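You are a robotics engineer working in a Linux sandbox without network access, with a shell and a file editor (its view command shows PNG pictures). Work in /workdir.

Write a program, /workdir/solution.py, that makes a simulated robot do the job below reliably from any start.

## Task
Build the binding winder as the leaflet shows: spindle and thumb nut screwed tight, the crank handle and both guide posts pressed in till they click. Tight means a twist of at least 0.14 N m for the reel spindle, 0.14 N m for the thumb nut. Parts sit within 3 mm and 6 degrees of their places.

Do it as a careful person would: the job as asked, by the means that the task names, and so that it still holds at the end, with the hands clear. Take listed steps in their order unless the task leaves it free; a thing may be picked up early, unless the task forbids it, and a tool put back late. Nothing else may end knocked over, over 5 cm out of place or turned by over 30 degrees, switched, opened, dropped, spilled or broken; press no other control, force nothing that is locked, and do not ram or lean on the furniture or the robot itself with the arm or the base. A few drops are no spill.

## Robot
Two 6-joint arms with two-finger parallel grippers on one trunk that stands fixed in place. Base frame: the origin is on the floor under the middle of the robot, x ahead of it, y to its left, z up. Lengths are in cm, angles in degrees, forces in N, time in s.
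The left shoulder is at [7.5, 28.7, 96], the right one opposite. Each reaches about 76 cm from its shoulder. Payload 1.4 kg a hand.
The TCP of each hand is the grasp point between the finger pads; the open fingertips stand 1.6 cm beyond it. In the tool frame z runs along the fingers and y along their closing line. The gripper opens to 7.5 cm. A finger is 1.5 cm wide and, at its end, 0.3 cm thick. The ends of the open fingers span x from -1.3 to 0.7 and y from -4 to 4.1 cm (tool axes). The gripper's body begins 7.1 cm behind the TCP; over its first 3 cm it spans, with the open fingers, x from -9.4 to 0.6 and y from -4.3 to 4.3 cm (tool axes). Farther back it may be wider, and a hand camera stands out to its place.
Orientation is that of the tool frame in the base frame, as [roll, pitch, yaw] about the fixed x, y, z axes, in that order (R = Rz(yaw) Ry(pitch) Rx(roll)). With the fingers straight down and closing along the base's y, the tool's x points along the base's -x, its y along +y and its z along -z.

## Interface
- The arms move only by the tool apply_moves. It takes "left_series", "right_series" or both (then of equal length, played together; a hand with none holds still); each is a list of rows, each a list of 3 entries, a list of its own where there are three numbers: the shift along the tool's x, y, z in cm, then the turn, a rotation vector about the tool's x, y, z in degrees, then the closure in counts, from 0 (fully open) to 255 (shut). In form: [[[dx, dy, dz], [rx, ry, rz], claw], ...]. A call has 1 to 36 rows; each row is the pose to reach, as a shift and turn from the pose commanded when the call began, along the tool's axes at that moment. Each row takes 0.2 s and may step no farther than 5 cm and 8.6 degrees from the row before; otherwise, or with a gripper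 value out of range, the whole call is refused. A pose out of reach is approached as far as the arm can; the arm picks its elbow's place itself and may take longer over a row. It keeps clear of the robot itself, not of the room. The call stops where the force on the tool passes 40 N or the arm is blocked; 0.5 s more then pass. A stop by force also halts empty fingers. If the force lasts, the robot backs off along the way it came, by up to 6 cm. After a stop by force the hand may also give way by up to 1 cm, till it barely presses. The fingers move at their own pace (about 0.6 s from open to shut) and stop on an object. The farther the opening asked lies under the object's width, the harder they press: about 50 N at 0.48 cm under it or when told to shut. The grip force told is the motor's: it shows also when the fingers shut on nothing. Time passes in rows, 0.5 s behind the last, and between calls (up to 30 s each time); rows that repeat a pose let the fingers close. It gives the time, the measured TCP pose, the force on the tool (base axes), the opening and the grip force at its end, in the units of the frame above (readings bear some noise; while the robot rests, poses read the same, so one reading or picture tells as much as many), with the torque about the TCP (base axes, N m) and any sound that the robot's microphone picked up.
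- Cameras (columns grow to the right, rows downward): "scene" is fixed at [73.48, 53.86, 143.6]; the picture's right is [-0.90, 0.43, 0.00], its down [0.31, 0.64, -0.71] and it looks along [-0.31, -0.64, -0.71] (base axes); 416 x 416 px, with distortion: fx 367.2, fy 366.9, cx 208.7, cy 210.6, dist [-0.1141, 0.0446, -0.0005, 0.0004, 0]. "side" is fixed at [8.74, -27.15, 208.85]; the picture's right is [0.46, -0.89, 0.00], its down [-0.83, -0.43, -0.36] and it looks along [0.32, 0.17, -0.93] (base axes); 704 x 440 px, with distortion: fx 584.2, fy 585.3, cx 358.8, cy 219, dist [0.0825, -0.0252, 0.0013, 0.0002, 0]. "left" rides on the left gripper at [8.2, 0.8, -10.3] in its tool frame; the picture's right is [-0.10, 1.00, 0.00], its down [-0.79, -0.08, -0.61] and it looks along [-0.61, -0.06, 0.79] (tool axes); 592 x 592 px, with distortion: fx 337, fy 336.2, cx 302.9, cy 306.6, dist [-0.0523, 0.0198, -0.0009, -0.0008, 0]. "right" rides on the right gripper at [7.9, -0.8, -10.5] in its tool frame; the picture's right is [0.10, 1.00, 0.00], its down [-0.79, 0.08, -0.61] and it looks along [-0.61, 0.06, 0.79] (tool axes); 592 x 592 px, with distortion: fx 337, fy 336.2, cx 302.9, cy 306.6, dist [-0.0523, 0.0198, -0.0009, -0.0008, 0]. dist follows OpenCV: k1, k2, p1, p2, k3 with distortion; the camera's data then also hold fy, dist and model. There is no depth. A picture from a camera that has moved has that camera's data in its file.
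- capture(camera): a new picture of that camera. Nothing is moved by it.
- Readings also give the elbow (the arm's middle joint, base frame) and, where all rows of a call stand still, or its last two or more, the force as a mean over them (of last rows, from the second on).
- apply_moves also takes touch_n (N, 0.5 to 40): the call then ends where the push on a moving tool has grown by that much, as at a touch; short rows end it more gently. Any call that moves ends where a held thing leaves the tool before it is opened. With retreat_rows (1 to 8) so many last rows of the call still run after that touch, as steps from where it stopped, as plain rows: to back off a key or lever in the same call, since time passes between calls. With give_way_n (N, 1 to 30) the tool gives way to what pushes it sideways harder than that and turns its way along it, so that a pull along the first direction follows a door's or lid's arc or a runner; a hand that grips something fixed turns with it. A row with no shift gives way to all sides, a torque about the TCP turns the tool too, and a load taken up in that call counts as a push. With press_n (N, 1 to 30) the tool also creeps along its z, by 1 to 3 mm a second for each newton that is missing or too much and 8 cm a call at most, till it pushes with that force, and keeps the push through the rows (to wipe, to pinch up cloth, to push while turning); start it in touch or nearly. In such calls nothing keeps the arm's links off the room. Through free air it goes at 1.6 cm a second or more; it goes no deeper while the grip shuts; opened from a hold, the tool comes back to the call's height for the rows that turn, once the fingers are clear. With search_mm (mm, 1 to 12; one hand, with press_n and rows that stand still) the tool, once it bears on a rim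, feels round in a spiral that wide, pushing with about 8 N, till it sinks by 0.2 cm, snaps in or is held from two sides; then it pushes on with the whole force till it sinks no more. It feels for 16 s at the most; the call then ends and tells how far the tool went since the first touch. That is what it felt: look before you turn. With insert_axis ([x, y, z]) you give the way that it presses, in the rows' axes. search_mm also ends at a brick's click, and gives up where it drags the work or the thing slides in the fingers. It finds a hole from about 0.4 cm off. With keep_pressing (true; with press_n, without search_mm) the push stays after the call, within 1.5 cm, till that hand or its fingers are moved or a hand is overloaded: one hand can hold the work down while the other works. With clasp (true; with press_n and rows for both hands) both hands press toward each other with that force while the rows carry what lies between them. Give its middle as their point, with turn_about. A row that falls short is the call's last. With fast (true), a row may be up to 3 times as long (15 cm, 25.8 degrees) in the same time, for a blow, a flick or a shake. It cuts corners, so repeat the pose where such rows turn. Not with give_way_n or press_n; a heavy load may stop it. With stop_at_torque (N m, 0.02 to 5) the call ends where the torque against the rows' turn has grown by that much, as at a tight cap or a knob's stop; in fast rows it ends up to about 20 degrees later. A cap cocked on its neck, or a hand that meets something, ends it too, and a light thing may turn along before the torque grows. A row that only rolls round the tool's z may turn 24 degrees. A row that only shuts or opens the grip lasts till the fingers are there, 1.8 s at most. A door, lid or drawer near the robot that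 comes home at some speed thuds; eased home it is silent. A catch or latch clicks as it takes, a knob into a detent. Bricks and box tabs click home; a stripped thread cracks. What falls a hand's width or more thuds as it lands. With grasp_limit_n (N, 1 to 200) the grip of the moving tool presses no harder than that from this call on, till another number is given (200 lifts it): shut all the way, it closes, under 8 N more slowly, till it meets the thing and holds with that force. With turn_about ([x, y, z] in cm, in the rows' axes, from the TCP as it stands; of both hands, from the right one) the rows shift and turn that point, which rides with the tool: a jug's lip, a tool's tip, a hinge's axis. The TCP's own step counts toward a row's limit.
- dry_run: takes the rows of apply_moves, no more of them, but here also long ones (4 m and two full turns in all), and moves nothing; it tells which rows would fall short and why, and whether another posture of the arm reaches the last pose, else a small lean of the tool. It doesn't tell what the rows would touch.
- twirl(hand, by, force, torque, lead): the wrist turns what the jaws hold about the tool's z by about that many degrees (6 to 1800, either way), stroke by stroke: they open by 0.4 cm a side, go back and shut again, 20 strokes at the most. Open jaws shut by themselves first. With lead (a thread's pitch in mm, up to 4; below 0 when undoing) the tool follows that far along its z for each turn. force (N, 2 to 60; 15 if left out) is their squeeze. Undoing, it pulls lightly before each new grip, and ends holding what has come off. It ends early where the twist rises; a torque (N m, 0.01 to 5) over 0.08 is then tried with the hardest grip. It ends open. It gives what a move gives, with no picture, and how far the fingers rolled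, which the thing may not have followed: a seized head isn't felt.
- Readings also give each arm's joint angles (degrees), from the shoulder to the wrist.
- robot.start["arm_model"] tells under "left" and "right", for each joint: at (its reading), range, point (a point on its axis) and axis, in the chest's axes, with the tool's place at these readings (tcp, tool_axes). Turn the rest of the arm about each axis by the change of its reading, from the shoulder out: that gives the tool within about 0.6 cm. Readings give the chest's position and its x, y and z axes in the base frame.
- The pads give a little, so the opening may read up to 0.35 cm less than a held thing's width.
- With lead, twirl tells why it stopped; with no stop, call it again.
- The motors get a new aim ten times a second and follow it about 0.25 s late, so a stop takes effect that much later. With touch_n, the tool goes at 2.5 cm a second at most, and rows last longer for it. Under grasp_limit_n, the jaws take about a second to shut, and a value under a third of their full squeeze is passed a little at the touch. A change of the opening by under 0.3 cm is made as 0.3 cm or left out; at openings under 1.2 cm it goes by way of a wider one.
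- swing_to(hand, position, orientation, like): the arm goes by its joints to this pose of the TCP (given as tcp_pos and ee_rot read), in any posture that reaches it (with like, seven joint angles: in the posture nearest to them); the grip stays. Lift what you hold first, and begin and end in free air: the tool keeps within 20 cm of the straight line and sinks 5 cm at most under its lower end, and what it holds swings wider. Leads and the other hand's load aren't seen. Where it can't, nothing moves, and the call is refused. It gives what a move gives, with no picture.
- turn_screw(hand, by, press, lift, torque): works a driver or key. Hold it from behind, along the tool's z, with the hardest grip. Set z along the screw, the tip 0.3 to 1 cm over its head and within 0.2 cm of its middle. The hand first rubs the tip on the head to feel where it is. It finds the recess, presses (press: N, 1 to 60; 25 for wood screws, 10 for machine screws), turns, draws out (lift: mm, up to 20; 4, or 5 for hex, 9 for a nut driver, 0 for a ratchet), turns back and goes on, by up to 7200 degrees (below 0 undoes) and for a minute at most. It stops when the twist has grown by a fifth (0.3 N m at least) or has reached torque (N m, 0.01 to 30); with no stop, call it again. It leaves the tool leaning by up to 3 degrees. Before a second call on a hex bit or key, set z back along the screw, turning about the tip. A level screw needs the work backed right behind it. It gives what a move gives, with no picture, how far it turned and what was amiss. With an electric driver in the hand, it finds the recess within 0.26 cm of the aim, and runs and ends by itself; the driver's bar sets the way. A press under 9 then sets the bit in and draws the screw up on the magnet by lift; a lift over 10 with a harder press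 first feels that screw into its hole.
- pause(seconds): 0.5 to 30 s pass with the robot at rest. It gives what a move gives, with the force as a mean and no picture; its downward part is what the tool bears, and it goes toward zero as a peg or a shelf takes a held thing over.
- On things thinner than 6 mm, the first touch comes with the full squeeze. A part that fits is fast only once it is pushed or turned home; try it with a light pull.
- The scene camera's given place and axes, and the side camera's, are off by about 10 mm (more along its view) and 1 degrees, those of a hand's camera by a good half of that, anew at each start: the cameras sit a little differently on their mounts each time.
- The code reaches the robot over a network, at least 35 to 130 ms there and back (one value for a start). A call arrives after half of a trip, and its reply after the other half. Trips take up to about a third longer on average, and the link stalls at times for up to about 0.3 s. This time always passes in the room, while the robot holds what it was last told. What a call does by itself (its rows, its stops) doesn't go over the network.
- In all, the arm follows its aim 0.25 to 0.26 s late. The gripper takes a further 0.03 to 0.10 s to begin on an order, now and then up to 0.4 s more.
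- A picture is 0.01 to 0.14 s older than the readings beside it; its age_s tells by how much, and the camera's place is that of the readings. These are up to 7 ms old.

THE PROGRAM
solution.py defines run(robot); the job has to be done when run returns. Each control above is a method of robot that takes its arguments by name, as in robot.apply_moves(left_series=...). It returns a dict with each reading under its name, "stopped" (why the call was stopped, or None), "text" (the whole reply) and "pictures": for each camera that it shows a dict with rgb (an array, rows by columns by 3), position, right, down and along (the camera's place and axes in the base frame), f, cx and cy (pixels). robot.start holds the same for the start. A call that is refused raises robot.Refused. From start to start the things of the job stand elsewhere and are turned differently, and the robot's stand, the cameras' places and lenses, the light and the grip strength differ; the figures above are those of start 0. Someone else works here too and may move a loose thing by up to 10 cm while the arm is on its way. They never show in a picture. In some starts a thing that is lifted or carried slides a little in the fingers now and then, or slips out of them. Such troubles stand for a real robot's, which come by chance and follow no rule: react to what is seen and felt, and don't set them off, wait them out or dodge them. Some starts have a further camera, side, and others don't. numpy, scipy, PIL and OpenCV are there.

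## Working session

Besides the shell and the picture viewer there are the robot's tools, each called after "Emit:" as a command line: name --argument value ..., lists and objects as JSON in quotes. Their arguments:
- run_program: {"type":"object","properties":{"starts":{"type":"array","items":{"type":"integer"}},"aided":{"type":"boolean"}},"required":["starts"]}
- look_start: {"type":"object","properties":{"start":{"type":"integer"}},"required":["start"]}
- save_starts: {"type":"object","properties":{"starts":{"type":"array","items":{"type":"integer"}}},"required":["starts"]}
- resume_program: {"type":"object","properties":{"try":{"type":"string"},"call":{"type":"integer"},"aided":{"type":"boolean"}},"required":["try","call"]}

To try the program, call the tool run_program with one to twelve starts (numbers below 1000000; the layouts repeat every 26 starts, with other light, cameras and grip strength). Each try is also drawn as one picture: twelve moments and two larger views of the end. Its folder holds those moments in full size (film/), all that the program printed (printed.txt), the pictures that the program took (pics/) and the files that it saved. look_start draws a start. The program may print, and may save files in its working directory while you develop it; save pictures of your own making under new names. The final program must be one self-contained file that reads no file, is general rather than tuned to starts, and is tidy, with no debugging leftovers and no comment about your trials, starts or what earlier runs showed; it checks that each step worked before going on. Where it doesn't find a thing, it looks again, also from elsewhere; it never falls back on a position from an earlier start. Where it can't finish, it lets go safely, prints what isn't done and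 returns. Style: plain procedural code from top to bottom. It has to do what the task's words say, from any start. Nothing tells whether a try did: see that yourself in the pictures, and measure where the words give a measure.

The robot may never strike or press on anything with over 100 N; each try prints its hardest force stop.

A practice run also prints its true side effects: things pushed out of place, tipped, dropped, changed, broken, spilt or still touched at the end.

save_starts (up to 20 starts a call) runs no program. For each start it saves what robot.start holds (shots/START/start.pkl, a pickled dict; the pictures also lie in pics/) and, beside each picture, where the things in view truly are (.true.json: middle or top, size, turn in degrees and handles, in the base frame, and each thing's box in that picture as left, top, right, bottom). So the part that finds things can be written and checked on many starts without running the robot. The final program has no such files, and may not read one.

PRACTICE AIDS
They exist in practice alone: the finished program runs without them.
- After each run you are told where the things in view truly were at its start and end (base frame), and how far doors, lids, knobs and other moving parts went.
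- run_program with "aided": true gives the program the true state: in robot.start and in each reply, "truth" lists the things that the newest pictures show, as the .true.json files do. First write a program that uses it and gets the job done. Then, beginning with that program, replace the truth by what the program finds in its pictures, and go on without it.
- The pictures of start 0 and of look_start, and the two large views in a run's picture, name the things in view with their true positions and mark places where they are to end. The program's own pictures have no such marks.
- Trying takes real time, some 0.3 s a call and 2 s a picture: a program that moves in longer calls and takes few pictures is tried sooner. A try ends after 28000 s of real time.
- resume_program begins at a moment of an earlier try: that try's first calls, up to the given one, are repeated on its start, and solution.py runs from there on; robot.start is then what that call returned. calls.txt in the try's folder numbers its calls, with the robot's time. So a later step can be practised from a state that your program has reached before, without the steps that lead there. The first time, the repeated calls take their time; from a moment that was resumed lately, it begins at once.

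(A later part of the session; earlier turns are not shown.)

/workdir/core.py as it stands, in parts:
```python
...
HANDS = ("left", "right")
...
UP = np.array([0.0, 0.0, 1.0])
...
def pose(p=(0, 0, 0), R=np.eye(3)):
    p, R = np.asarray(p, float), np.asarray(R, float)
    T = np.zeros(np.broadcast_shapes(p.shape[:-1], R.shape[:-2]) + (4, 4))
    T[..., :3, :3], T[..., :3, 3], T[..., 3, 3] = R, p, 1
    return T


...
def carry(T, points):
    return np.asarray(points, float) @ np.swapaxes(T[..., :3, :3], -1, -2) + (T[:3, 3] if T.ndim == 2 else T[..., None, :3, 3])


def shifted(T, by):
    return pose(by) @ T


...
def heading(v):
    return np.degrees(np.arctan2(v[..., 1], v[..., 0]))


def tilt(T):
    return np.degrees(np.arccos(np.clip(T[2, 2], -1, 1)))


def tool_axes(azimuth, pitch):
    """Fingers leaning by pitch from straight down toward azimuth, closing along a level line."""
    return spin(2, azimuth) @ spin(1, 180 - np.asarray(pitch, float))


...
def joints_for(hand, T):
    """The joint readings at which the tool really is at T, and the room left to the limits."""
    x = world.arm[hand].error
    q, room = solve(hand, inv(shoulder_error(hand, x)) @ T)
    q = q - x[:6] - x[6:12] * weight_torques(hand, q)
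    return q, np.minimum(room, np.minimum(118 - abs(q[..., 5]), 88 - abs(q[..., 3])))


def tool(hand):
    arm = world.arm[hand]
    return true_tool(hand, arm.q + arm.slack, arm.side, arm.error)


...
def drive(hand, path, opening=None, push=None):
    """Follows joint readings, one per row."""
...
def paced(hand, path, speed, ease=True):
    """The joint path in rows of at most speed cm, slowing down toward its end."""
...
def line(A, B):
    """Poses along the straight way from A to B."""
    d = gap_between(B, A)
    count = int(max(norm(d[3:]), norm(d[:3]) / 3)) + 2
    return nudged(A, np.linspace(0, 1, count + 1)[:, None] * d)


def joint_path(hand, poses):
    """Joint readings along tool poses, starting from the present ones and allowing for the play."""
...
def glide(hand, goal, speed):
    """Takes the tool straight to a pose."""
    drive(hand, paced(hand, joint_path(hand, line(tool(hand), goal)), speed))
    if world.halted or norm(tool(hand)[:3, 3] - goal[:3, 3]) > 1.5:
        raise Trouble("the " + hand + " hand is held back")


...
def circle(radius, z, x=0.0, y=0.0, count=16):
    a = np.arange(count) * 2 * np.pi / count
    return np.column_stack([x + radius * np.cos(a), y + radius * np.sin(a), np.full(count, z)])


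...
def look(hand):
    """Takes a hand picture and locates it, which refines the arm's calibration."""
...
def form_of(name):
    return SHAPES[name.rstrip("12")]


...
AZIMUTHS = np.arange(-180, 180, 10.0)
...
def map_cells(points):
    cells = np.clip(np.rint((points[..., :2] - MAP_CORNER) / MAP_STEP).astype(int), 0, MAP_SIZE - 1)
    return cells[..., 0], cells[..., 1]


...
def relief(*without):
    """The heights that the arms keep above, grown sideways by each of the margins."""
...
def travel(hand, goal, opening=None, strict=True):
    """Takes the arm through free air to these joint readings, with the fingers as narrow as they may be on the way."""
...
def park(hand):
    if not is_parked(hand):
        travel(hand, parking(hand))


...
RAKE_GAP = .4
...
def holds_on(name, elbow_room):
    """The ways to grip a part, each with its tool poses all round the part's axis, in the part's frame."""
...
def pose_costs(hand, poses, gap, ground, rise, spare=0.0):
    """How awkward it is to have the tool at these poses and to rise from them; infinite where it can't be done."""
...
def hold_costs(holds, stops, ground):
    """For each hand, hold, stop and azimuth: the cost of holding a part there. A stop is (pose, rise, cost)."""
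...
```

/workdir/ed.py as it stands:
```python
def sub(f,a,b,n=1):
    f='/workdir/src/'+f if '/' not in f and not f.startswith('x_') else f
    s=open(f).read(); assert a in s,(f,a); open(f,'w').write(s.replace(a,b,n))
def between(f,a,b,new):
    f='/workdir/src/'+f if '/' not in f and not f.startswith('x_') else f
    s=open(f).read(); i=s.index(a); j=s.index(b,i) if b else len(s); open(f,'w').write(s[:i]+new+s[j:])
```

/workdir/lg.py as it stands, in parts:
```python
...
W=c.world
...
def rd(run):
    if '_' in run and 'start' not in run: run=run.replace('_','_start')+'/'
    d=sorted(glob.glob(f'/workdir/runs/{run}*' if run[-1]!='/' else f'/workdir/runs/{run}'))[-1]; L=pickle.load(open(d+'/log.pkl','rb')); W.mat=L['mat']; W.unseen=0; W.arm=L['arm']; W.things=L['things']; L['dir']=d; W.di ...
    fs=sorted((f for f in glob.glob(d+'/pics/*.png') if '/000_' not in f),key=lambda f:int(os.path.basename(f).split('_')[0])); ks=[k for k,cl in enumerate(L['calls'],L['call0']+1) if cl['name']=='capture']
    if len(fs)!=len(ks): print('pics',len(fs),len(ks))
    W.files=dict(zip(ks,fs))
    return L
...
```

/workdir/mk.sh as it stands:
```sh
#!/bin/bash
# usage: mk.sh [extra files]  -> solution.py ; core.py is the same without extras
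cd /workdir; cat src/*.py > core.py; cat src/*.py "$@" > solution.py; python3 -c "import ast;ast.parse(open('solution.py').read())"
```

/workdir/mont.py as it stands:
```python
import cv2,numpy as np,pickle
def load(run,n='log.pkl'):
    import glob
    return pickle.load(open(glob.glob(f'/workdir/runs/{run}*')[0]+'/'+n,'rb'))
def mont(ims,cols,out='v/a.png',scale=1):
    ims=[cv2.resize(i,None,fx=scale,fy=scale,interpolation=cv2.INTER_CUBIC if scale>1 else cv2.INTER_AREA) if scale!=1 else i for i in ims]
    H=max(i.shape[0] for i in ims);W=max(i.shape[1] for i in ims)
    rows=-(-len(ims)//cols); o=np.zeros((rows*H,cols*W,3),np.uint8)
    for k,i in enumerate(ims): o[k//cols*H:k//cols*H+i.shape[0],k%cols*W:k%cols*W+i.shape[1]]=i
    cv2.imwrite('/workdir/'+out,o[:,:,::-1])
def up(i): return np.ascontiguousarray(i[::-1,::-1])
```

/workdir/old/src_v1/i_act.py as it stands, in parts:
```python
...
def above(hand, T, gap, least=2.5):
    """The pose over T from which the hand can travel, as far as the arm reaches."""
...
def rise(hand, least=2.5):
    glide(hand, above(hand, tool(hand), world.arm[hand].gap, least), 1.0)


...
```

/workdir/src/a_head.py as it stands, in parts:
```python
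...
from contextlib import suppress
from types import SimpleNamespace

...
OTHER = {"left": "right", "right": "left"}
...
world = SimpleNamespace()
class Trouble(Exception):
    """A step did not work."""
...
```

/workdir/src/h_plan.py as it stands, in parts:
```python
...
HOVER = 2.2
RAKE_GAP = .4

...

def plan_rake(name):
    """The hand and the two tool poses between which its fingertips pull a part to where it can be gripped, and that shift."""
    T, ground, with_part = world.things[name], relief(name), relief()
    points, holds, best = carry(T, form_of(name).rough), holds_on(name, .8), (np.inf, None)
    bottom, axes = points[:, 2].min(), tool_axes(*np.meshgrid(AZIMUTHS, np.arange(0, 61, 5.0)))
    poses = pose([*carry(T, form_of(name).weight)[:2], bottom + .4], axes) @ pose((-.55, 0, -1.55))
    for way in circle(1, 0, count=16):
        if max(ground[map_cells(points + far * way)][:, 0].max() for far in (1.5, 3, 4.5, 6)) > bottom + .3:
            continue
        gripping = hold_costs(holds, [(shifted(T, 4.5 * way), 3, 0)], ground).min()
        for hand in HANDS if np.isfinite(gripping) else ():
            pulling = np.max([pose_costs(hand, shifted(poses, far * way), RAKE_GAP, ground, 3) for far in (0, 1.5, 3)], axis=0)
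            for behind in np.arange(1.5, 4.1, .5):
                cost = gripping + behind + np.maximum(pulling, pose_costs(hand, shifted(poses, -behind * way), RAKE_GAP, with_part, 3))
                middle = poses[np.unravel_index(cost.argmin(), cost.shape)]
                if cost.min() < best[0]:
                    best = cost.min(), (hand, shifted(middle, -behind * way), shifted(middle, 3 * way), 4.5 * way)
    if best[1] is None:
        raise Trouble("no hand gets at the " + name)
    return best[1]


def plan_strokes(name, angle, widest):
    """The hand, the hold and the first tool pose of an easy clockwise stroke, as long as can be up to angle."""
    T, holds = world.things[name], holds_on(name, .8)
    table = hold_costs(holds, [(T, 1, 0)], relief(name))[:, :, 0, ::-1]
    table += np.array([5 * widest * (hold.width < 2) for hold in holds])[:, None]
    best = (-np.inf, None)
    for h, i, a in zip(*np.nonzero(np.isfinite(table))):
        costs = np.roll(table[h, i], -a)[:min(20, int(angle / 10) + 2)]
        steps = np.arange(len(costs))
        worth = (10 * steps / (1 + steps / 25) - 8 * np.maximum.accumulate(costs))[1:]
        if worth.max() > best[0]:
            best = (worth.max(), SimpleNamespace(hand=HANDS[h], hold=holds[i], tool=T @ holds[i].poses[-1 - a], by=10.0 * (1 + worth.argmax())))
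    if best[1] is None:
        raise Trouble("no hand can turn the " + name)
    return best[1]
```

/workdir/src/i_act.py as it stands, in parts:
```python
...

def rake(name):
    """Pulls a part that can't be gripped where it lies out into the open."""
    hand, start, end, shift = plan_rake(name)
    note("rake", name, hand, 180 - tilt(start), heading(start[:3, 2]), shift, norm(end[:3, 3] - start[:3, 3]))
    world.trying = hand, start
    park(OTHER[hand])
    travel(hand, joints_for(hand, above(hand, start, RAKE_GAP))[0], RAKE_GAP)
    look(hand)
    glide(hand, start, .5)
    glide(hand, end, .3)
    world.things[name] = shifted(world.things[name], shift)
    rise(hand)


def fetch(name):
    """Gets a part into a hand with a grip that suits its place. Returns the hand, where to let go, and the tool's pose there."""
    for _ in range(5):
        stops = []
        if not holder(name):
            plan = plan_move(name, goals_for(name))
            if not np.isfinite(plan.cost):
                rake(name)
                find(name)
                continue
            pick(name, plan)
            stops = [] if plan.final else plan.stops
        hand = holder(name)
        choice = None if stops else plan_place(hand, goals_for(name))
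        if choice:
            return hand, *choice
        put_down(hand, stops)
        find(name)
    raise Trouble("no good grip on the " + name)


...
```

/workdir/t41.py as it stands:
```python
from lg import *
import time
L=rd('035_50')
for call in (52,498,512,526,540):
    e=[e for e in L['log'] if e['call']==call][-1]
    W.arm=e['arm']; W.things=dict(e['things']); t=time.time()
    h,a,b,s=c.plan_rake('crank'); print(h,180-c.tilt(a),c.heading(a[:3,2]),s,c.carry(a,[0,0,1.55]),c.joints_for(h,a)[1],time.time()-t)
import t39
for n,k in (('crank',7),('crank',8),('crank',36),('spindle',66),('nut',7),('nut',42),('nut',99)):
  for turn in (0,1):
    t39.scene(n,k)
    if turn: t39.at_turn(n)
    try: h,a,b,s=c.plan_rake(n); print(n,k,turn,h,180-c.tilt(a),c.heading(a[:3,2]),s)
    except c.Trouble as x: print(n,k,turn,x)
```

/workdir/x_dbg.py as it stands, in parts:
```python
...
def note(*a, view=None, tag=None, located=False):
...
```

```bash
cd /workdir; cat src/f_space.py src/c_shapes.py
```

```text
# ---------------------------------------------------------------- free space and ways through it

MAP_STEP, MAP_CORNER, MAP_SIZE = .25, np.array([-10.0, -90.0]), np.array([480, 720])
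MAP = MAP_CORNER + MAP_STEP * np.moveaxis(np.indices(MAP_SIZE), 0, -1)
MARGINS = np.array([0, .25, .5, 1, 1.5, 2.25], np.float32)
AZIMUTHS = np.arange(-180, 180, 10.0)
PARKED = np.array([42, -8, 100, 72, 0, 0.0])
JOINT_RANGE = np.array([[-95, -40, 28, -85, -70, -112], [95, 100, 160, 85, 70, 112]])


def map_cells(points):
    cells = np.clip(np.rint((points[..., :2] - MAP_CORNER) / MAP_STEP).astype(int), 0, MAP_SIZE - 1)
    return cells[..., 0], cells[..., 1]


def table_heights(*without):
    """The heights of the table and of the things that rest on it."""
    heights = (MAT_Z - .3 * (np.abs(MAP - world.mat) > MAT_HALF).any(-1) - 3 * (MAP[..., 0] < world.mat[0] - 20.2)).astype(np.float32)
    for T, body in bodies_except(*without, *(arm.held for arm in world.arm.values())):
        points = carry(T, body.points)
        cells = cv2.convexHull(np.rint((points[:, :2] - MAP_CORNER) / MAP_STEP * 16).astype(np.int32)[:, ::-1].copy())
        heights = np.maximum(heights, cv2.fillConvexPoly(np.zeros_like(heights), cells, float(points[:, 2].max()), shift=4))
    return heights


def relief(*without):
    """The heights that the arms keep above, grown sideways by each of the margins."""
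    x, ahead, aside = MAP[..., 0], MAP[..., 0] - world.mat[0], np.abs(MAP[..., 1] - world.mat[1])
    leaflet = (aside < 27) * np.clip((ahead - MAT_HALF[0] - 1) * 1.5, 0, 28)
    beside_mat = 35 * ((aside > MAT_HALF[1] + 6) & (ahead > 8))
    own_shelf = (x < 18) * 12 + (x < 11) * 20
    heights = np.maximum(table_heights(*without), MAT_Z + np.max([leaflet, beside_mat, own_shelf, 0 * x + world.unseen], axis=0))
    discs = [cv2.getStructuringElement(cv2.MORPH_ELLIPSE, (2 * int(m / MAP_STEP) + 1,) * 2) for m in MARGINS]
    return np.stack([cv2.dilate(heights.astype(np.float32), disc) for disc in discs], -1)


def clearance(ground, points):
    return np.minimum(MARGINS, points[..., 2:].astype(np.float32) - ground[map_cells(points)]).max(-1)


def link_skin(hand, q):
    """Points round the forearm and the wrist."""
    elbow, wrist, neck = np.moveaxis(chain(hand, q)[1][..., 2:5, None, :], -3, 0)
    middles = np.concatenate([elbow + (wrist - elbow) * np.array([[0, .25, .5, .7, .85]]).T, wrist + (neck - wrist) * np.array([[0, .33, .67, 1]]).T], -2)
    ball = 4.5 * unit(np.vstack([np.eye(3), -np.eye(3), circle(1, -1, count=6)]))
    return (middles[..., None, :] + ball).reshape(middles.shape[:-2] + (-1, 3))


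def arm_skin(hand, q, gap=None):
    """Points on the arm, the hand and what it holds."""
    arm = world.arm[hand]
    points = hand_skin(arm.gap if gap is None else gap)
    if arm.held:
        points = np.vstack([points, carry(arm.grip, form_of(arm.held).skin)])
    return np.concatenate([carry(true_tool(hand, q, 0, arm.error), points), link_skin(hand, q)], -2)


def apart(hand, points, claimed=()):
    """How near these points of an arm come to the other arm, as it stands and in the postures claimed for it."""
    other = arm_skin(OTHER[hand], np.array([world.arm[OTHER[hand]].q, *claimed]))
    return np.minimum(cKDTree(other.reshape(-1, 3)).query(points, distance_upper_bound=8)[0].min(-1), 8)


def joint_line(*postures):
    return np.vstack([np.linspace(a, b, int(np.abs(b - a).max() / 2) + 2)[k > 0:] for k, (a, b) in enumerate(zip(postures, postures[1:]))])


def route(hand, goal, gap, detours=150):
    """A joint path to goal that keeps clear of everything, over it where needed; None if there is none."""
    start, ground = world.arm[hand].q, relief()
    ends = arm_skin(hand, np.array([start, goal]), gap)
    if apart(hand, ends[1]) < 4:
        return None
    at_ends, least_apart = clearance(ground, ends).min(1, keepdims=True), min(6, apart(hand, ends).min() - .3)

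    def is_free(*postures):
        points = arm_skin(hand, joint_line(*postures), gap)
        wanted = np.minimum(1.4, (at_ends - .55 + .3 * norm(points[:, None] - ends)).min(1))
        return (clearance(ground, points) >= wanted).all() and apart(hand, points).min() > least_apart

    tucked = [np.r_[q[0], PARKED[1:4], q[4:]] for q in (start, goal)]
    ways = [(start, goal)]
    for lift in (5, 10, 16, 24, 34):
        a, b = (np.array([q[0], max(q[1] - lift, min(q[1], -25)), *q[2:]]) for q in (start, goal))
        ways += [(start, a, b, goal)] + [(start, a, *tucked, b, goal)] * (lift > 12)
    for way in ways:
        if is_free(*way):
            return joint_line(*way)
    swerves = np.random.default_rng(0).normal([0, -10, 0, 0, 0, 0], [7, 10, 16, 16, 12, 14], (detours, 6))
    vias = [next((via for via in np.clip(end + swerves, *JOINT_RANGE) if is_free(end, via) and is_free(via, tuck)), None)
            for end, tuck in zip((start, goal), tucked)]
    if vias[0] is None or vias[1] is None or not is_free(*tucked):
        return None
    return joint_line(start, vias[0], *([] if is_free(*vias) else tucked), vias[1], goal)


def travel(hand, goal, opening=None, strict=True):
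    """Takes the arm through free air to these joint readings, with the fingers as narrow as they may be on the way."""
    arm = world.arm[hand]
    gap = arm.gap if opening is None else min(arm.gap, opening)
    path = route(hand, goal, gap)
    if path is None and not is_parked(OTHER[hand]) and world.arm[OTHER[hand]].held is None:
        park(OTHER[hand])
        path = route(hand, goal, gap)
    if path is None:
        raise Trouble("no free way for the " + hand + " arm")
    rows = paced(hand, path, 2.6 if arm.held else 3.8)
    if opening is not None:
        opening = np.where(np.arange(len(rows)) < len(rows) - 4, min(arm.opening, opening), opening)
    if not drive(hand, rows, opening) and (strict or world.halted):
        raise Trouble("the " + hand + " arm was stopped on its way")


def parking(hand):
    return PARKED * [SIDE[hand], 1, 1, 1, 1, 1]


def is_parked(hand):
    return np.abs(world.arm[hand].q - parking(hand)).max() < 4


def park(hand):
    if not is_parked(hand):
        travel(hand, parking(hand))


def strain(q, room):
    """How awkward a posture is."""
    return np.where(room > .3, 3 * np.exp(-room / 5) + (q[..., 4] / 60) ** 2 + (q[..., 5] / 110) ** 2, np.inf)


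def viewpoints(hand, point, distance, azimuth, pitch, claimed=()):
    """Joint readings from which the hand's camera sees a point, the best first, with their costs."""
    D, A, P = (a.ravel() for a in np.meshgrid(distance * np.array([1, 1.2, 1.5, 1.9]), AZIMUTHS, np.arange(-30, 61, 10.0)))
    R = tool_axes(A, P)
    sight = R @ spin(1, -18)[:, 2]
    T = pose(point - D[:, None] * sight - R @ world.arm[hand].mount[:3, 3], R)
    q, room = joints_for(hand, T)
    aside = np.abs(wrap(A[:, None] - np.atleast_1d(azimuth))).min(1)
    cost = strain(q, room - 2) + (aside / 30) ** 2 + ((P - pitch) / 20) ** 2 + 4 * (D / distance - 1)
    order, ground, found = np.argsort(cost)[:np.isfinite(cost).sum()], relief(), []
    for k in (order[first:first + 100] for first in range(0, len(order), 100)):
        points = arm_skin(hand, q[k], 7.5)
        distances = apart(hand, points, claimed)
        free = (clearance(ground, points).min(-1) > 1.6) & (distances > world.arms_apart)
        found += [(cost[i] + (8 - d) / 2, q[i], point - D[i] * sight[i]) for i, d in zip(k[free], distances[free])]
        if len(found) > 40:
            break
    return sorted(found, key=lambda f: f[0])


def look_at(hand, points, names, azimuth, pitch, distance, claimed=()):
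    """Takes the hand's camera to where it sees these points of the named things well, and looks. Returns that view in a list, or none."""
    points, other = np.reshape(points, (-1, 3)), OTHER[hand]
    in_front = hand_bodies(tool(other), world.arm[other].gap) + bodies_except(*names)
    found = viewpoints(hand, points.mean(0), distance, azimuth, pitch, claimed)
    for _, q, _ in sorted(found, key=lambda f: f[0] + 25 * blocked(points, f[2], in_front, .1).mean())[:6]:
        if route(hand, q, world.arm[hand].gap, 40) is not None:
            travel(hand, q, 7.5, strict=False)
            view = look(hand)
            return [view] if in_picture(view, project(view, points.mean(0)), 60) else []
    return []


def way_off(T):
    """The direction nearest to straight up in which open fingers leave what is between them."""
    return unit(UP - T[..., :3, 1] * T[..., 2:3, 1])


def above(hand, T, gap, least=2.5):
    """The nearest pose from which the hand can travel: straight over T or, for an empty hand, also back from it."""
    ground, steps = relief(), np.arange(0, 16, .5)
    up, back = way_off(T), -T[:3, 2]
    ways = np.array([up] if world.arm[hand].held else [up, unit(up + back), back, unit(back - up * (back @ up - .3))])
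    poses = pose(steps[:, None] * ways[:, None]) @ T
    q, room = joints_for(hand, poses)
    ease = np.minimum(clearance(ground, arm_skin(hand, q, gap)).min(-1), 1.5)
    usable = np.logical_and.accumulate((room >= np.minimum(.2, room[:, :1])) & (ease >= np.minimum(ease[:, :1], .25) - .01), 1)
    worth = 10 * ease + 3 * np.minimum(steps, least) - .3 * steps - .5 * np.arange(len(ways))[:, None]
    return poses[np.unravel_index(np.where(usable, worth, -np.inf).argmax(), worth.shape)]


def rise(hand, least=2.5):
    glide(hand, above(hand, tool(hand), world.arm[hand].gap, least), 1.0)


# ---------------------------------------------------------------- shapes

def circle(radius, z, x=0.0, y=0.0, count=16):
    a = np.arange(count) * 2 * np.pi / count
    return np.column_stack([x + radius * np.cos(a), y + radius * np.sin(a), np.full(count, z)])


def corners(x, y, z):
    return np.array([[a, b, c] for a in x for b in y for c in z], float)


def hull(points):
    """A convex body: its faces' planes, its vertices and its bounding ball."""
    points = np.asarray(points, float)
    middle = (points.min(0) + points.max(0)) / 2
    return SimpleNamespace(planes=np.unique(ConvexHull(points).equations.round(5), axis=0), points=points,
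                           middle=middle, radius=norm(points - middle).max())


def skin(body, spacing):
    """Points all over a convex body, about that far apart."""
    points = [body.points]
    for triangle in body.points[ConvexHull(body.points).simplices]:
        n = int(2 * norm(triangle - np.roll(triangle, 1, 0)).max() / spacing) + 1
        points.append(np.array([(i, j, n - i - j) for i in range(n + 1) for j in range(n + 1 - i)]) @ triangle / n)
    points = np.vstack(points)
    return points[np.unique(np.round(points / spacing), axis=0, return_index=True)[1]]


def shape(cones=(), holes=(), box=None):
    """Cones are (r0, r1, z0, z1, x, y), holes (r, z, x, y); a box is its length, width and height."""
    cones = [tuple(c) + (0, 0)[:6 - len(c)] for c in cones]
    bodies = [hull(np.vstack([circle(r0, z0, x, y), circle(r1, z1, x, y)])) for r0, r1, z0, z1, x, y in cones]
    if box:
        bodies.append(hull(corners((-box[0] / 2, box[0] / 2), (-box[1] / 2, box[1] / 2), (0, box[2]))))
    rims = {(r, z, x, y) for r0, r1, z0, z1, x, y in cones for r, z in ((r0, z0), (r1, z1))}
    rims |= {tuple(h) + (0, 0)[:4 - len(h)] for h in holes}
    surface = np.vstack([skin(body, 1.5) for body in bodies])
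    rough = np.unique(np.vstack([surface] + [body.points for body in bodies]), axis=0)
    return SimpleNamespace(cones=cones, rims=sorted(rims), box=box, bodies=bodies, top=rough[:, 2].max(), skin=surface, rough=rough,
                           weight=surface.mean(0) * UP)


BASE_TOP = 2.7
STUD = np.array([4.5, 0, BASE_TOP])
POST_HOLES = np.array([[-6.0, 2.5, BASE_TOP], [-10.0, -2.5, BASE_TOP]])
BLOCK_SEATS = np.array([[x, 0, .6] for x in (-4.2, 0, 4.2)])
SOCKET = np.array([4.5, 0, 2.05])
SHAPES = {
    "base": shape([(.4, .4, BASE_TOP, 3.95, *STUD[:2]), (.4, .3, 3.95, 4.1, *STUD[:2])],
                  [(.37, BASE_TOP, *hole[:2]) for hole in POST_HOLES], (26, 13.6, BASE_TOP)),
    "block": shape([], [(.33, 1.8, *seat[:2]) for seat in BLOCK_SEATS], (13, 4.5, 1.8)),
    "spindle": shape([(1.8, 1.8, 0, 1.6), (1.8, 1.6, 1.6, 1.8), (.6, .6, 1.8, 10.7), (.32, .32, 10.7, 11.95)], [(.4, 0)]),
    "spacer": shape([(2, 2, 0, .9)], [(.62, .9), (.62, 0)]),
    "teal": shape([(5.6, 5.6, 0, .33), (1.5, 1.5, .33, 1.58)], [(.6, 1.58), (.6, 0)]),
    "roll": shape([(2.8, 2.8, 0, 5.8)], [(1.63, 5.8), (1.63, 0)]),
    "cream": shape([(1.5, 1.5, 0, .88), (5.62, 5.62, .88, 1.16), (1.35, 1.35, 1.16, 2.38), (.78, .78, 1.16, SOCKET[2], *SOCKET[:2])],
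                   [(.6, 2.38), (.28, SOCKET[2], *SOCKET[:2])]),
    "socket": shape([(.78, .78, 1.16, SOCKET[2], *SOCKET[:2])], [(.28, SOCKET[2], *SOCKET[:2])]),
    "nut": shape([(1, 1, 0, .5), (1.45, 1.45, .5, 1.45)], [(.37, 1.45), (.37, 0)]),
    "crank": shape([(.15, .26, 0, .15), (.26, .26, .15, .75), (.7, .94, .75, 3.3), (.94, .58, 3.3, 3.63)]),
    "post": shape([(.35, .35, 0, 1.2), (.7, .7, 1.2, 10.65), (.7, .52, 10.65, 10.92)]),
}
SHAPES["socket"].bodies = SHAPES["cream"].bodies

# One finger, with its pad at y = 0, and the rest of the hand; all in the tool frame.
FINGER = [hull([(-.6, 0, 1.55), (.55, 0, 1.55), (-.6, .3, 1.55), (.55, .3, 1.55), (-2.6, .9, -.8), (.6, .9, -.8),
                (-5.1, 0, -3.5), (-5.1, 2.3, -3.5), (-5.1, 0, -6.2), (-5.1, 3.0, -6.2), (.8, 0, -6.2), (.8, 3.0, -6.2), (.8, 2.6, -5)]),
          hull([(-5.1, y, z) for y in (0, 2.6) for z in (-3.5, -7.1)] + [(-9.4, y, z) for y in (0, 2.6) for z in (-5.3, -7.1)])]
FINGERS = {1: FINGER, -1: [hull(body.points * [1, -1, 1]) for body in FINGER]}
PALM = [hull(corners((-9.4, .8), (-4.4, 4.4), (-8.8, -6.2))),
        hull(np.vstack([circle(3.1, z, -4.4, count=8) for z in (-8.8, -20)])),
        hull(corners((-1.5, 7), (-1.2, 1.2), (-12.8, -12))),
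        hull(corners((-1.1, 1.1), (-2.1, 2.1), (-1.1, 1.1)) @ spin(1, 37.6) + (8.4, 0, -12.2))]
FINGER_SKIN = np.vstack([skin(body, 1.2) for body in FINGER] + [body.points for body in FINGER])
PALM_SKIN = np.vstack([skin(body, spacing) for body, spacing in zip(PALM, (1.2, 1.6, 1.2, 1.2))] + [PALM[3].points])
PAD = np.array([0, 0, 1.0])
SIGHT_LINE = np.linspace([8, 0, -10.4], PAD, 12)[:-3]


def hand_bodies(T, gap, camera=True):
    fingers = [(T @ pose((0, s * gap / 2, 0)), body) for s in (1, -1) for body in FINGERS[s]]
    return fingers + [(T, body) for body in PALM[:4 if camera else 2]]


def hand_skin(gap):
    finger = FINGER_SKIN + [0, gap / 2, 0]
    return np.vstack([finger, finger * [1, -1, 1], PALM_SKIN])


def blocked(points, eye, bodies, margin):
    """Which points lie behind one of the convex bodies, grown by margin, as seen from eye."""
    hidden = np.zeros(len(points), bool)
    way = unit(points - eye)
    for T, body in bodies:
        middle = carry(T, body.middle) - eye
        k = np.nonzero(~hidden & (middle @ middle - np.maximum(way @ middle, 0) ** 2 < (body.radius + .5) ** 2))[0]
        if len(k):
            normals = body.planes[:, :3] @ T[:3, :3].T
            near = (points[k] - T[:3, 3]) @ normals.T + body.planes[:, 3] - margin
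            rate = (eye - points[k]) @ normals.T
            t = -near / np.where(np.abs(rate) < 1e-9, 1e-9, rate)
            hidden[k] = np.where(rate < 0, t, 0).max(1).clip(0) < np.where(rate >= 0, t, 1).min(1).clip(max=1)
    return hidden


def outline(form, eye, spacing):
    """Points on the edges of a shape as seen from eye, and the edges' directions; all in the shape's frame."""
    points, ways = [], []

    def add_line(a, b):
        count = int(norm(b - a) / spacing) + 1
        points.append(a + np.outer((np.arange(count) + .5) / count, b - a))
        ways.append(np.tile(unit(b - a), (count, 1)))

    for r, z, x, y in form.rims:
        ring = circle(r, z, x, y, int(np.clip(6.3 * r / spacing, 10, 90)))
        points.append(ring)
        ways.append(np.cross(UP, ring - (x, y, z)) / r)
    for r0, r1, z0, z1, x, y in form.cones:
        level = eye[:2] - (x, y)
        edge_on = (r0 + (r1 - r0) * (eye[2] - z0) / (z1 - z0)) / max(norm(level), 1e-6)
        if abs(edge_on) < 1:
            for a in np.radians(heading(level)) + np.arccos(edge_on) * np.array([1, -1]):
                out = np.array([np.cos(a), np.sin(a), 0])
                add_line(r0 * out + (x, y, z0), r1 * out + (x, y, z1))
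    if form.box:
        c = form.bodies[-1].points
        for i, j in [(i, i + bit) for i in range(8) for bit in (1, 2, 4) if not i & bit]:
            add_line(c[i], c[j])
    points, ways = np.vstack(points), np.vstack(ways)
    seen = ~blocked(points, eye, [(np.eye(4), body) for body in form.bodies], -.01)
    return points[seen], ways[seen]
```

```bash
cd /workdir; cat > t42.py <<'EOF'
from lg import *
import time
from core import *
L=rd('035_50')
for call in (52,498):
    e=[e for e in L['log'] if e['call']==call][-1]
    W.arm=e['arm']; W.things=dict(e['things']); t=time.time()
    name='crank'
    T, ground, with_part = W.things[name], relief(name), relief()
    print(T[:3,3], heading(T[:3,2]), tilt(T), 'base', W.things['base'][:3,3], heading(W.things['base'][:3,0]), W.mat)
    points, holds, best = carry(T, form_of(name).rough), holds_on(name, .8), (np.inf, None)
    bottom, axes = points[:, 2].min(), tool_axes(*np.meshgrid(AZIMUTHS, np.arange(0, 61, 5.0)))
    poses = pose([*carry(T, form_of(name).weight)[:2], bottom + .4], axes) @ pose((-.55, 0, -1.55))
    print('bottom',bottom)
    for way in circle(1, 0, count=16):
        free=[ground[map_cells(points + far * way)][:, 0].max()-bottom for far in (0,1.5, 3, 4.5, 6)]
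        gripping = hold_costs(holds, [(shifted(T, 4.5 * way), 3, 0)], ground).min()
        out=[]
        for hand in HANDS:
            p=[pose_costs(hand, shifted(poses, far * way), RAKE_GAP, ground, 3) for far in (0, 1.5, 3)]
            b=[pose_costs(hand, shifted(poses, -behind * way), RAKE_GAP, with_part, 3).min() for behind in np.arange(1.5, 4.1, .5)]
            out.append((np.array([x.min() for x in p]), np.array(b)))
        print(int(heading(way)), np.array(free), round(gripping,1), *out[0],*out[1])
EOF
python3 t42.py
```

```text
[66.43 -7.81 75.  ] -33.12171829272177 85.4932991184444 base [61.05  6.53 74.38] -90.04389987664435 [57.5  6.5]
bottom 74.3388271011979
0 [-0.04 -0.04 -0.04 -0.04 -0.04] inf [inf inf inf] [inf inf inf inf inf inf] [0.06 0.23 0.94] [ inf  inf  inf 0.05 0.04 0.1 ]
22 [-0.04 -0.04 -0.04 -0.04 -0.04] inf [inf inf inf] [inf inf inf inf inf inf] [0.06 0.24 1.71] [ inf  inf 0.08 0.02 0.04 0.12]
45 [-0.04  2.77 -0.04 -0.04 -0.04] inf [inf inf inf] [inf inf inf inf inf inf] [0.06 0.97 1.74] [ inf 0.14 0.09 0.03 0.02 0.05]
67 [-0.04  2.77  2.77 -0.04 -0.04] inf [inf inf inf] [inf inf inf inf inf inf] [0.06 0.22  inf] [ inf 0.91 0.12 0.06 0.04 0.03]
90 [-0.04  2.77  2.77  2.77  2.77] inf [inf inf inf] [inf inf inf inf inf inf] [0.06 1.47  inf] [ inf 0.22 0.03 0.04 0.03 0.03]
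112 [-0.04  2.77  2.77  2.77  2.77] inf [inf inf inf] [inf inf inf inf inf inf] [0.06 1.21  inf] [ inf  inf 0.16 0.09 0.09 0.1 ]
135 [-0.04  2.77  2.77  2.77  2.77] inf [inf inf inf] [inf inf inf inf inf inf] [0.06 1.16  inf] [ inf  inf 1.65 1.23 1.14 0.4 ]
157 [-0.04 -0.04  2.77  2.77  2.77] inf [inf inf inf] [inf inf inf inf inf inf] [0.06 0.05 1.24] [ inf  inf  inf  inf 2.83 1.49]
180 [-0.04 -0.04 -0.04 -0.04 -0.04] inf [inf inf inf] [inf inf inf inf inf inf] [0.06 0.05 0.05] [ inf  inf  inf  inf 4.86 4.04]
-157 [-0.04 -0.04 -0.04 -0.04 -0.04] inf [inf inf inf] [inf inf inf inf inf inf] [0.06 0.05 0.02] [ inf  inf  inf  inf 4.59 5.  ]
-135 [-0.04 -0.04 -0.04 -0.04 -0.04] inf [inf inf inf] [inf inf inf inf inf inf] [0.06 0.1  0.03] [ inf  inf  inf  inf 4.4  5.12]
-112 [-0.04 -0.04 -0.04 -0.04 -0.04] inf [inf inf inf] [inf inf inf inf inf inf] [0.06 0.02 0.06] [inf inf inf inf inf inf]
-90 [-0.04 -0.04 -0.04 -0.04 -0.04] inf [inf inf inf] [inf inf inf inf inf inf] [0.06 0.04 0.04] [inf inf inf inf inf inf]
-67 [-0.04 -0.04 -0.04 -0.04 -0.04] inf [inf inf inf] [inf inf inf inf inf inf] [0.06 0.06 0.09] [inf inf inf inf inf inf]
-45 [-0.04 -0.04 -0.04 -0.04 -0.04] inf [inf inf inf] [inf inf inf inf inf inf] [0.06 0.11 0.25] [inf inf inf inf inf inf]
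-22 [-0.04 -0.04 -0.04 -0.04 -0.04] inf [inf inf inf] [inf inf inf inf inf inf] [0.06 0.17 0.62] [ inf  inf  inf 1.24 1.63  inf]
[66.43 -7.89 74.92] -29.59317995142348 84.80674275455809 base [60.74  6.45 74.38] -91.47567153250444 [57.5  6.5]
bottom 74.29966042784528
0 [0. 0. 0. 0. 0.] inf [inf inf inf] [inf inf inf inf inf inf] [0.06 0.26 1.08] [ inf  inf  inf 0.05 0.04 0.25]
22 [0. 0. 0. 0. 0.] inf [inf inf inf] [inf inf inf inf inf inf] [0.06 0.41 1.7 ] [ inf  inf 0.08 0.02 0.05 0.13]
45 [0. 0. 0. 0. 0.] inf [inf inf inf] [inf inf inf inf inf inf] [0.06 0.35 2.29] [ inf 0.14 0.09 0.03 0.02 0.01]
67 [0.   2.81 0.   0.   0.  ] inf [inf inf inf] [inf inf inf inf inf inf] [0.06 0.57 2.76] [ inf 1.73 0.06 0.06 0.05 0.04]
90 [0.   2.81 2.81 2.81 2.81] inf [inf inf inf] [inf inf inf inf inf inf] [0.06 1.17  inf] [ inf  inf 0.03 0.03 0.03 0.03]
112 [ 0.    2.81  2.81  2.81 12.17] inf [inf inf inf] [inf inf inf inf inf inf] [0.06 1.38  inf] [ inf  inf 0.15 0.09 0.09 0.1 ]
135 [0.   2.81 2.81 2.81 2.81] inf [inf inf inf] [inf inf inf inf inf inf] [0.06 1.19  inf] [ inf  inf 0.93 0.44 0.34 0.42]
157 [0.   0.   2.81 2.81 2.81] inf [inf inf inf] [inf inf inf inf inf inf] [0.06 0.05 2.21] [ inf  inf 3.25 2.28 1.99 1.42]
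180 [0. 0. 0. 0. 0.] inf [inf inf inf] [inf inf inf inf inf inf] [0.06 0.05 0.05] [ inf  inf  inf  inf 4.7  2.21]
-157 [0. 0. 0. 0. 0.] inf [inf inf inf] [inf inf inf inf inf inf] [0.06 0.05 0.02] [ inf  inf  inf 4.8  4.54 4.22]
-135 [0. 0. 0. 0. 0.] inf [inf inf inf] [inf inf inf inf inf inf] [0.06 0.06 0.03] [ inf  inf  inf  inf 4.92 4.26]
-112 [0. 0. 0. 0. 0.] inf [inf inf inf] [inf inf inf inf inf inf] [0.06 0.03 0.06] [ inf  inf  inf  inf 5.49  inf]
-90 [0. 0. 0. 0. 0.] inf [inf inf inf] [inf inf inf inf inf inf] [0.06 0.04 0.03] [inf inf inf inf inf inf]
-67 [0. 0. 0. 0. 0.] inf [inf inf inf] [inf inf inf inf inf inf] [0.06 0.07 0.09] [inf inf inf inf inf inf]
-45 [0. 0. 0. 0. 0.] inf [inf inf inf] [inf inf inf inf inf inf] [0.06 0.13 0.26] [inf inf inf inf inf inf]
-22 [0. 0. 0. 0. 0.] inf [inf inf inf] [inf inf inf inf inf inf] [0.06 0.2  0.63] [inf inf inf inf inf inf]
```

```bash
cd /workdir; python3 - <<'EOF'
from ed import *
sub('src/h_plan.py',"gripping = hold_costs(holds, [(shifted(T, 4.5 * way), 3, 0)], ground).min()","gripping = hold_costs(holds, [(shifted(T, 4.5 * way + high * UP), 3, 0) for high in (0, .33)], ground).min()")
EOF
./mk.sh x_dbg.py; python3 t41.py; cat t39.py
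```

```text
right 50.0 29.999999999999996 [-3.18 -3.18  0.  ] [71.25 -6.49 75.16] 3.3389592928394762 0.5832929611206055
right 54.999999999999986 40.0 [-3.18 -3.18  0.  ] [71.26 -6.42 75.15] 6.794591151826772 0.5993218421936035
right 54.999999999999986 40.0 [-3.18 -3.18  0.  ] [71.27 -6.46 75.16] 6.7765519843397115 0.6375577449798584
right 54.999999999999986 40.0 [-3.18 -3.18  0.  ] [71.28 -6.46 75.15] 6.703937785643745 0.6267061233520508
right 54.999999999999986 40.0 [-3.18 -3.18  0.  ] [71.29 -6.45 75.15] 6.609202169149562 0.6302645206451416
crank 7 0 no hand gets at the crank
crank 7 1 no hand gets at the crank
crank 8 0 no hand gets at the crank
crank 8 1 right 54.999999999999986 10.0 [-1.72  4.16  0.  ]
crank 36 0 no hand gets at the crank
crank 36 1 no hand gets at the crank
spindle 66 0 no hand gets at the spindle
spindle 66 1 no hand gets at the spindle
nut 7 0 no hand gets at the nut
nut 7 1 no hand gets at the nut
nut 42 0 no hand gets at the nut
nut 42 1 no hand gets at the nut
nut 99 0 no hand gets at the nut
nut 99 1 no hand gets at the nut
from t8 import *
def scene(name,seed):
    rng=np.random.default_rng(seed); setup(int(rng.integers(26)))
    for n in ('spindle','nut','crank'): W.things.pop(n,None)
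    g=c.relief()
    while 1:
        p=W.things['base'][:2,3]+[rng.uniform(-22,13),rng.uniform(-41,11)]
        T=c.shifted(c.pose() if name=='nut' else c.lying(name,rng.uniform(0,360)),[*p,74.3]); T=c.shifted(T,[*(p-c.middle_of(name,T)[:2]),0])
        if (g[c.map_cells(c.carry(T,c.form_of(name).skin))][:,3]<74.31).all(): break
    W.things[name]=T
def at_turn(name):
    for n in list(c.STEPS)[:list(c.STEPS).index(name)]: W.things[n]=c.seat_of(n)
if __name__=='__main__':
  name=sys.argv[1]; bad=0
  for seed in range(int(sys.argv[2]),int(sys.argv[3])):
    scene(name,seed); T=W.things[name]; early=name!='spindle' and c.plan_ahead(name); at_turn(name)
    cost=early.cost if early else c.plan_move(name,c.goals_for(name)).cost
    if cost>20: bad+=not np.isfinite(cost); print(name,seed,W.things['base'][:2,3],(c.middle_of(name,T)-W.things['base'][:3,3])[:2].round(1),'az %d'%c.heading(T[:3,2]),'%.0f'%cost,flush=True)
  print(name,'bad',bad)
```

```bash
cd /workdir; python3 - <<'EOF'
from ed import *
between('src/h_plan.py','def plan_rake(name):','def plan_strokes(','''def plan_rake(name):
    """The hand, the tool pose behind a part and the level way along which the fingertips pull it to where it can be gripped."""
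    T, ground, with_part = world.things[name], relief(name), relief()
    points, holds, best = carry(T, form_of(name).rough), holds_on(name, .8), (np.inf, None)
    bottom, axes = points[:, 2].min(), tool_axes(*np.meshgrid(AZIMUTHS, np.arange(0, 61, 5.0)))
    poses = pose([*carry(T, form_of(name).weight)[:2], bottom + .4], axes) @ pose((-.55, 0, -1.55))
    for way in circle(1, 0, count=16):
        if max(ground[map_cells(points + far * way)][:, 0].max() for far in (1.5, 3, 4.5)) > bottom + .3:
            continue
        gripping = hold_costs(holds, [(shifted(T, far * way + .33 * UP), 3, far) for far in (3, 6)], ground).min()
        for hand, behind in product(HANDS, np.arange(1.5, 4.6, .5)) if np.isfinite(gripping) else ():
            starts = shifted(poses, -behind * way)
            cost = gripping + behind + np.max([pose_costs(hand, shifted(starts, far * way), RAKE_GAP, ground if far else with_part, 3)
                                               for far in np.linspace(0, RAKE_STROKE, 4)], axis=0)
            if cost.min() < best[0]:
                best = cost.min(), (hand, starts[np.unravel_index(cost.argmin(), cost.shape)], way)
    if best[1] is None:
        raise Trouble("no hand gets at the " + name)
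    return best[1]


''')
sub('src/h_plan.py','RAKE_GAP = .4','RAKE_GAP, RAKE_STROKE = .4, 4.5')
sub('src/a_head.py','from types import','from itertools import product\nfrom types import')
between('src/i_act.py','def rake(name):','def fetch(','''def rake(name):
    """Pulls a part that can't be gripped where it lies out into the open."""
    hand, start, way = plan_rake(name)
    note("rake", name, hand, 180 - tilt(start), heading(start[:3, 2]), way)
    world.trying = hand, start
    park(OTHER[hand])
    travel(hand, joints_for(hand, above(hand, start, RAKE_GAP))[0], RAKE_GAP)
    look(hand)
    glide(hand, start, .5)
    drive(hand, paced(hand, joint_path(hand, line(tool(hand), shifted(start, RAKE_STROKE * way))), .3))
    world.things[name] = shifted(world.things[name], RAKE_STROKE / 2 * way)
    rise(hand)


''')
EOF
cat ed.py; sed -n '/^def rake/,/^def bring_out/p' src/i_act.py | head -30; ./mk.sh x_dbg.py; sed -i 's/h,a,b,s=c.plan_rake/h,a,s=c.plan_rake/g' t41.py; python3 t41.py; ls runs/035_start50/*.pkl; ls runs | tail -30; python3 lg.py 029_24 t 0 2000 +plan,TROUBLE,DONE
```

```text
def sub(f,a,b,n=1):
    f='/workdir/src/'+f if '/' not in f and not f.startswith('x_') else f
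    s=open(f).read(); assert a in s,(f,a); open(f,'w').write(s.replace(a,b,n))
def between(f,a,b,new):
    f='/workdir/src/'+f if '/' not in f and not f.startswith('x_') else f
    s=open(f).read(); i=s.index(a); j=s.index(b,i) if b else len(s); open(f,'w').write(s[:i]+new+s[j:])
def rake(name):
    """Pulls a part that can't be gripped where it lies out into the open."""
    hand, start, way = plan_rake(name)
    note("rake", name, hand, 180 - tilt(start), heading(start[:3, 2]), way)
    world.trying = hand, start
    park(OTHER[hand])
    travel(hand, joints_for(hand, above(hand, start, RAKE_GAP))[0], RAKE_GAP)
    look(hand)
    glide(hand, start, .5)
    drive(hand, paced(hand, joint_path(hand, line(tool(hand), shifted(start, RAKE_STROKE * way))), .3))
    world.things[name] = shifted(world.things[name], RAKE_STROKE / 2 * way)
    rise(hand)


def fetch(name):
    """Gets a part into a hand with a grip that suits its place. Returns the hand, where to let go, and the tool's pose there."""
    for _ in range(5):
        stops = []
        if not holder(name):
            plan = plan_move(name, goals_for(name))
            if not np.isfinite(plan.cost):
                rake(name)
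                find(name)
                continue
            pick(name, plan)
            stops = [] if plan.final else plan.stops
        hand = holder(name)
        choice = None if stops else plan_place(hand, goals_for(name))
        if choice:
            return hand, *choice
right 50.0 19.999999999999996 [-0.71 -0.71  0.  ] [71.28 -6.54 75.16] 4.519540206453669 1.547400712966919
right 50.0 19.999999999999996 [-0.71 -0.71  0.  ] [71.71 -6.15 75.12] 1.463604030231167 1.4727106094360352
right 54.999999999999986 29.999999999999996 [-0.92 -0.38  0.  ] [71.6  -7.83 75.16] 11.181390811378904 1.4757094383239746
right 54.999999999999986 29.999999999999996 [-0.92 -0.38  0.  ] [71.6  -7.83 75.15] 11.108951075942741 1.543581247329712
right 54.999999999999986 29.999999999999996 [-0.92 -0.38  0.  ] [71.61 -7.83 75.15] 11.012952625725276 1.7421858310699463
crank 7 0 no hand gets at the crank
crank 7 1 no hand gets at the crank
crank 8 0 right 54.999999999999986 -10.0 [-0. -1.  0.]
crank 8 1 right 54.999999999999986 10.0 [-0.38  0.92  0.  ]
crank 36 0 no hand gets at the crank
crank 36 1 no hand gets at the crank
spindle 66 0 no hand gets at the spindle
spindle 66 1 no hand gets at the spindle
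nut 7 0 no hand gets at the nut
nut 7 1 no hand gets at the nut
nut 42 0 no hand gets at the nut
nut 42 1 no hand gets at the nut
nut 99 0 no hand gets at the nut
nut 99 1 no hand gets at the nut
runs/035_start50/cp_crank_494.pkl
runs/035_start50/cp_cream_294.pkl
runs/035_start50/cp_nut_333.pkl
runs/035_start50/cp_roll_267.pkl
runs/035_start50/cp_spacer_193.pkl
runs/035_start50/cp_spindle_48.pkl
runs/035_start50/cp_teal_236.pkl
runs/035_start50/log.pkl
029_start31
029_start43
030_start14
031_start26
031_start27
031_start28
031_start30
031_start32
031_start33
031_start34
031_start35
031_start36
031_start37
031_start38
031_start39
032_start34
033_start38
034_start34
035_start40
035_start41
035_start42
035_start44
035_start45
035_start46
035_start47
035_start48
035_start49
035_start50
035_start51
035_start55
48 plan spindle left 75.00 4.00 2.80 True 1.42
193 DONE spindle T(60.0 3.1 83.1 132 0)
195 plan spacer right 52.50 .97 5.60 True .68
225 DONE spacer T(60.0 3.1 79.5 48 0)
227 plan teal left 47.50 1.31 4.70 True .48
251 DONE teal T(60.0 3.1 80.7 -13 0)
253 plan roll left 50.00 3.60 7.20 True .33
278 DONE roll T(60.0 3.0 83.2 15 0)
280 plan cream right 52.50 2.13 4.40 True .41
283 TROUBLE cream the cream is no longer where it was T(65.3 -19.7 75.5 -90 0)
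294 plan cream right 47.50 2.14 4.40 True .44
332 DONE cream T(59.9 3.1 86.5 -98 0)
334 plan nut left 45.00 1.13 4.55 True .28
486 DONE nut T(59.9 3.1 88.6 2 0)
490 plan crank right 130.00 2.40 4.40 False 22.34
507 plan crank right 105.00 2.40 3.40 False 11.20
523 plan crank right 80.00 2.40 3.40 True .83
561 DONE crank T(59.2 -1.4 88.5 131 0)
563 plan post1 left 50.00 9.30 3.00 True .63
590 DONE post1 T(48.2 -12.3 80.3 -90 0) T(64.0 13.1 81.4 -88 0)
592 plan post2 left 40.00 9.30 3.00 True .24
622 DONE post2 T(59.6 17.8 81.4 -58 0) T(64.0 13.1 81.4 -88 0)
```

```bash
cd /workdir; sed -i "s#^RESUME = .*#RESUME = '035_start50/cp_crank_494'#" x_dbg.py; ./mk.sh x_dbg.py; grep -n "^RESUME" solution.py; sed -n 490,498p runs/035_start50/calls.txt | cut -c1-150
```

```text
2290:RESUME = '035_start50/cp_crank_494'
490 1399.4 s apply_moves
491 1402.3 s apply_moves
492 1402.4 s capture
493 1407.8 s apply_moves
494 1407.8 s capture
495 1415.6 s apply_moves
496 1415.7 s capture
497 1418.3 s apply_moves
498 1418.3 s capture
```

Emit:
resume_program --try "035_start50" --call 494 --aided true

```text
start 50: the program ran to its end; ended at 1710 s after 126 calls; force stops 0; side effects: none; picture: runs/036_start50/film.png
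truly, at the start (base frame, cm): spacer ring middle [41.6, 27.1, 74.7], turned 90.0 degrees; teal reel flange middle [68.8, 38.5, 75.1], turned 45.0 degrees; pink binding roll middle [50.6, 36.7, 77.2], turned 47.0 degrees; cream reel flange middle [61.2, -23.5, 75.5], turned -90.0 degrees; reel spindle middle [44.1, 8.2, 75.5], turned 132.0 degrees; thumb nut middle [42.7, -1.6, 75.0], turned -2.0 degrees; crank handle middle [68.6, -8.3, 75.1], turned 85.0 degrees; guide post middle [48.2, -12.3, 80.3], turned -90.0 degrees; guide post middle [48.2, -16.5, 80.3], turned -90.0 degrees; blue class mat middle [58.2, 7.0, 74.1], turned -90.0 degrees; post block middle [48.2, -16.5, 75.2], turned -90.0 degrees; winder base middle [61.7, 7.0, 76.3], turned -90.0 degrees
truly, at the end (base frame, cm): spacer ring middle [61.3, 2.5, 79.5], turned 88.0 degrees; teal reel flange middle [61.3, 2.5, 80.7], turned -18.0 degrees; pink binding roll middle [61.3, 2.5, 83.2], turned 5.0 degrees; cream reel flange middle [61.3, 2.5, 86.5], turned -94.0 degrees; reel spindle middle [61.3, 2.5, 83.1], turned 121.0 degrees; thumb nut middle [61.3, 2.5, 88.6], turned 11.0 degrees; crank handle middle [61.0, -2.0, 88.5], turned -81.0 degrees; guide post middle [64.0, 12.9, 81.4], turned -62.0 degrees; guide post middle [59.1, 17.0, 81.4], turned -51.0 degrees
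[] None
```

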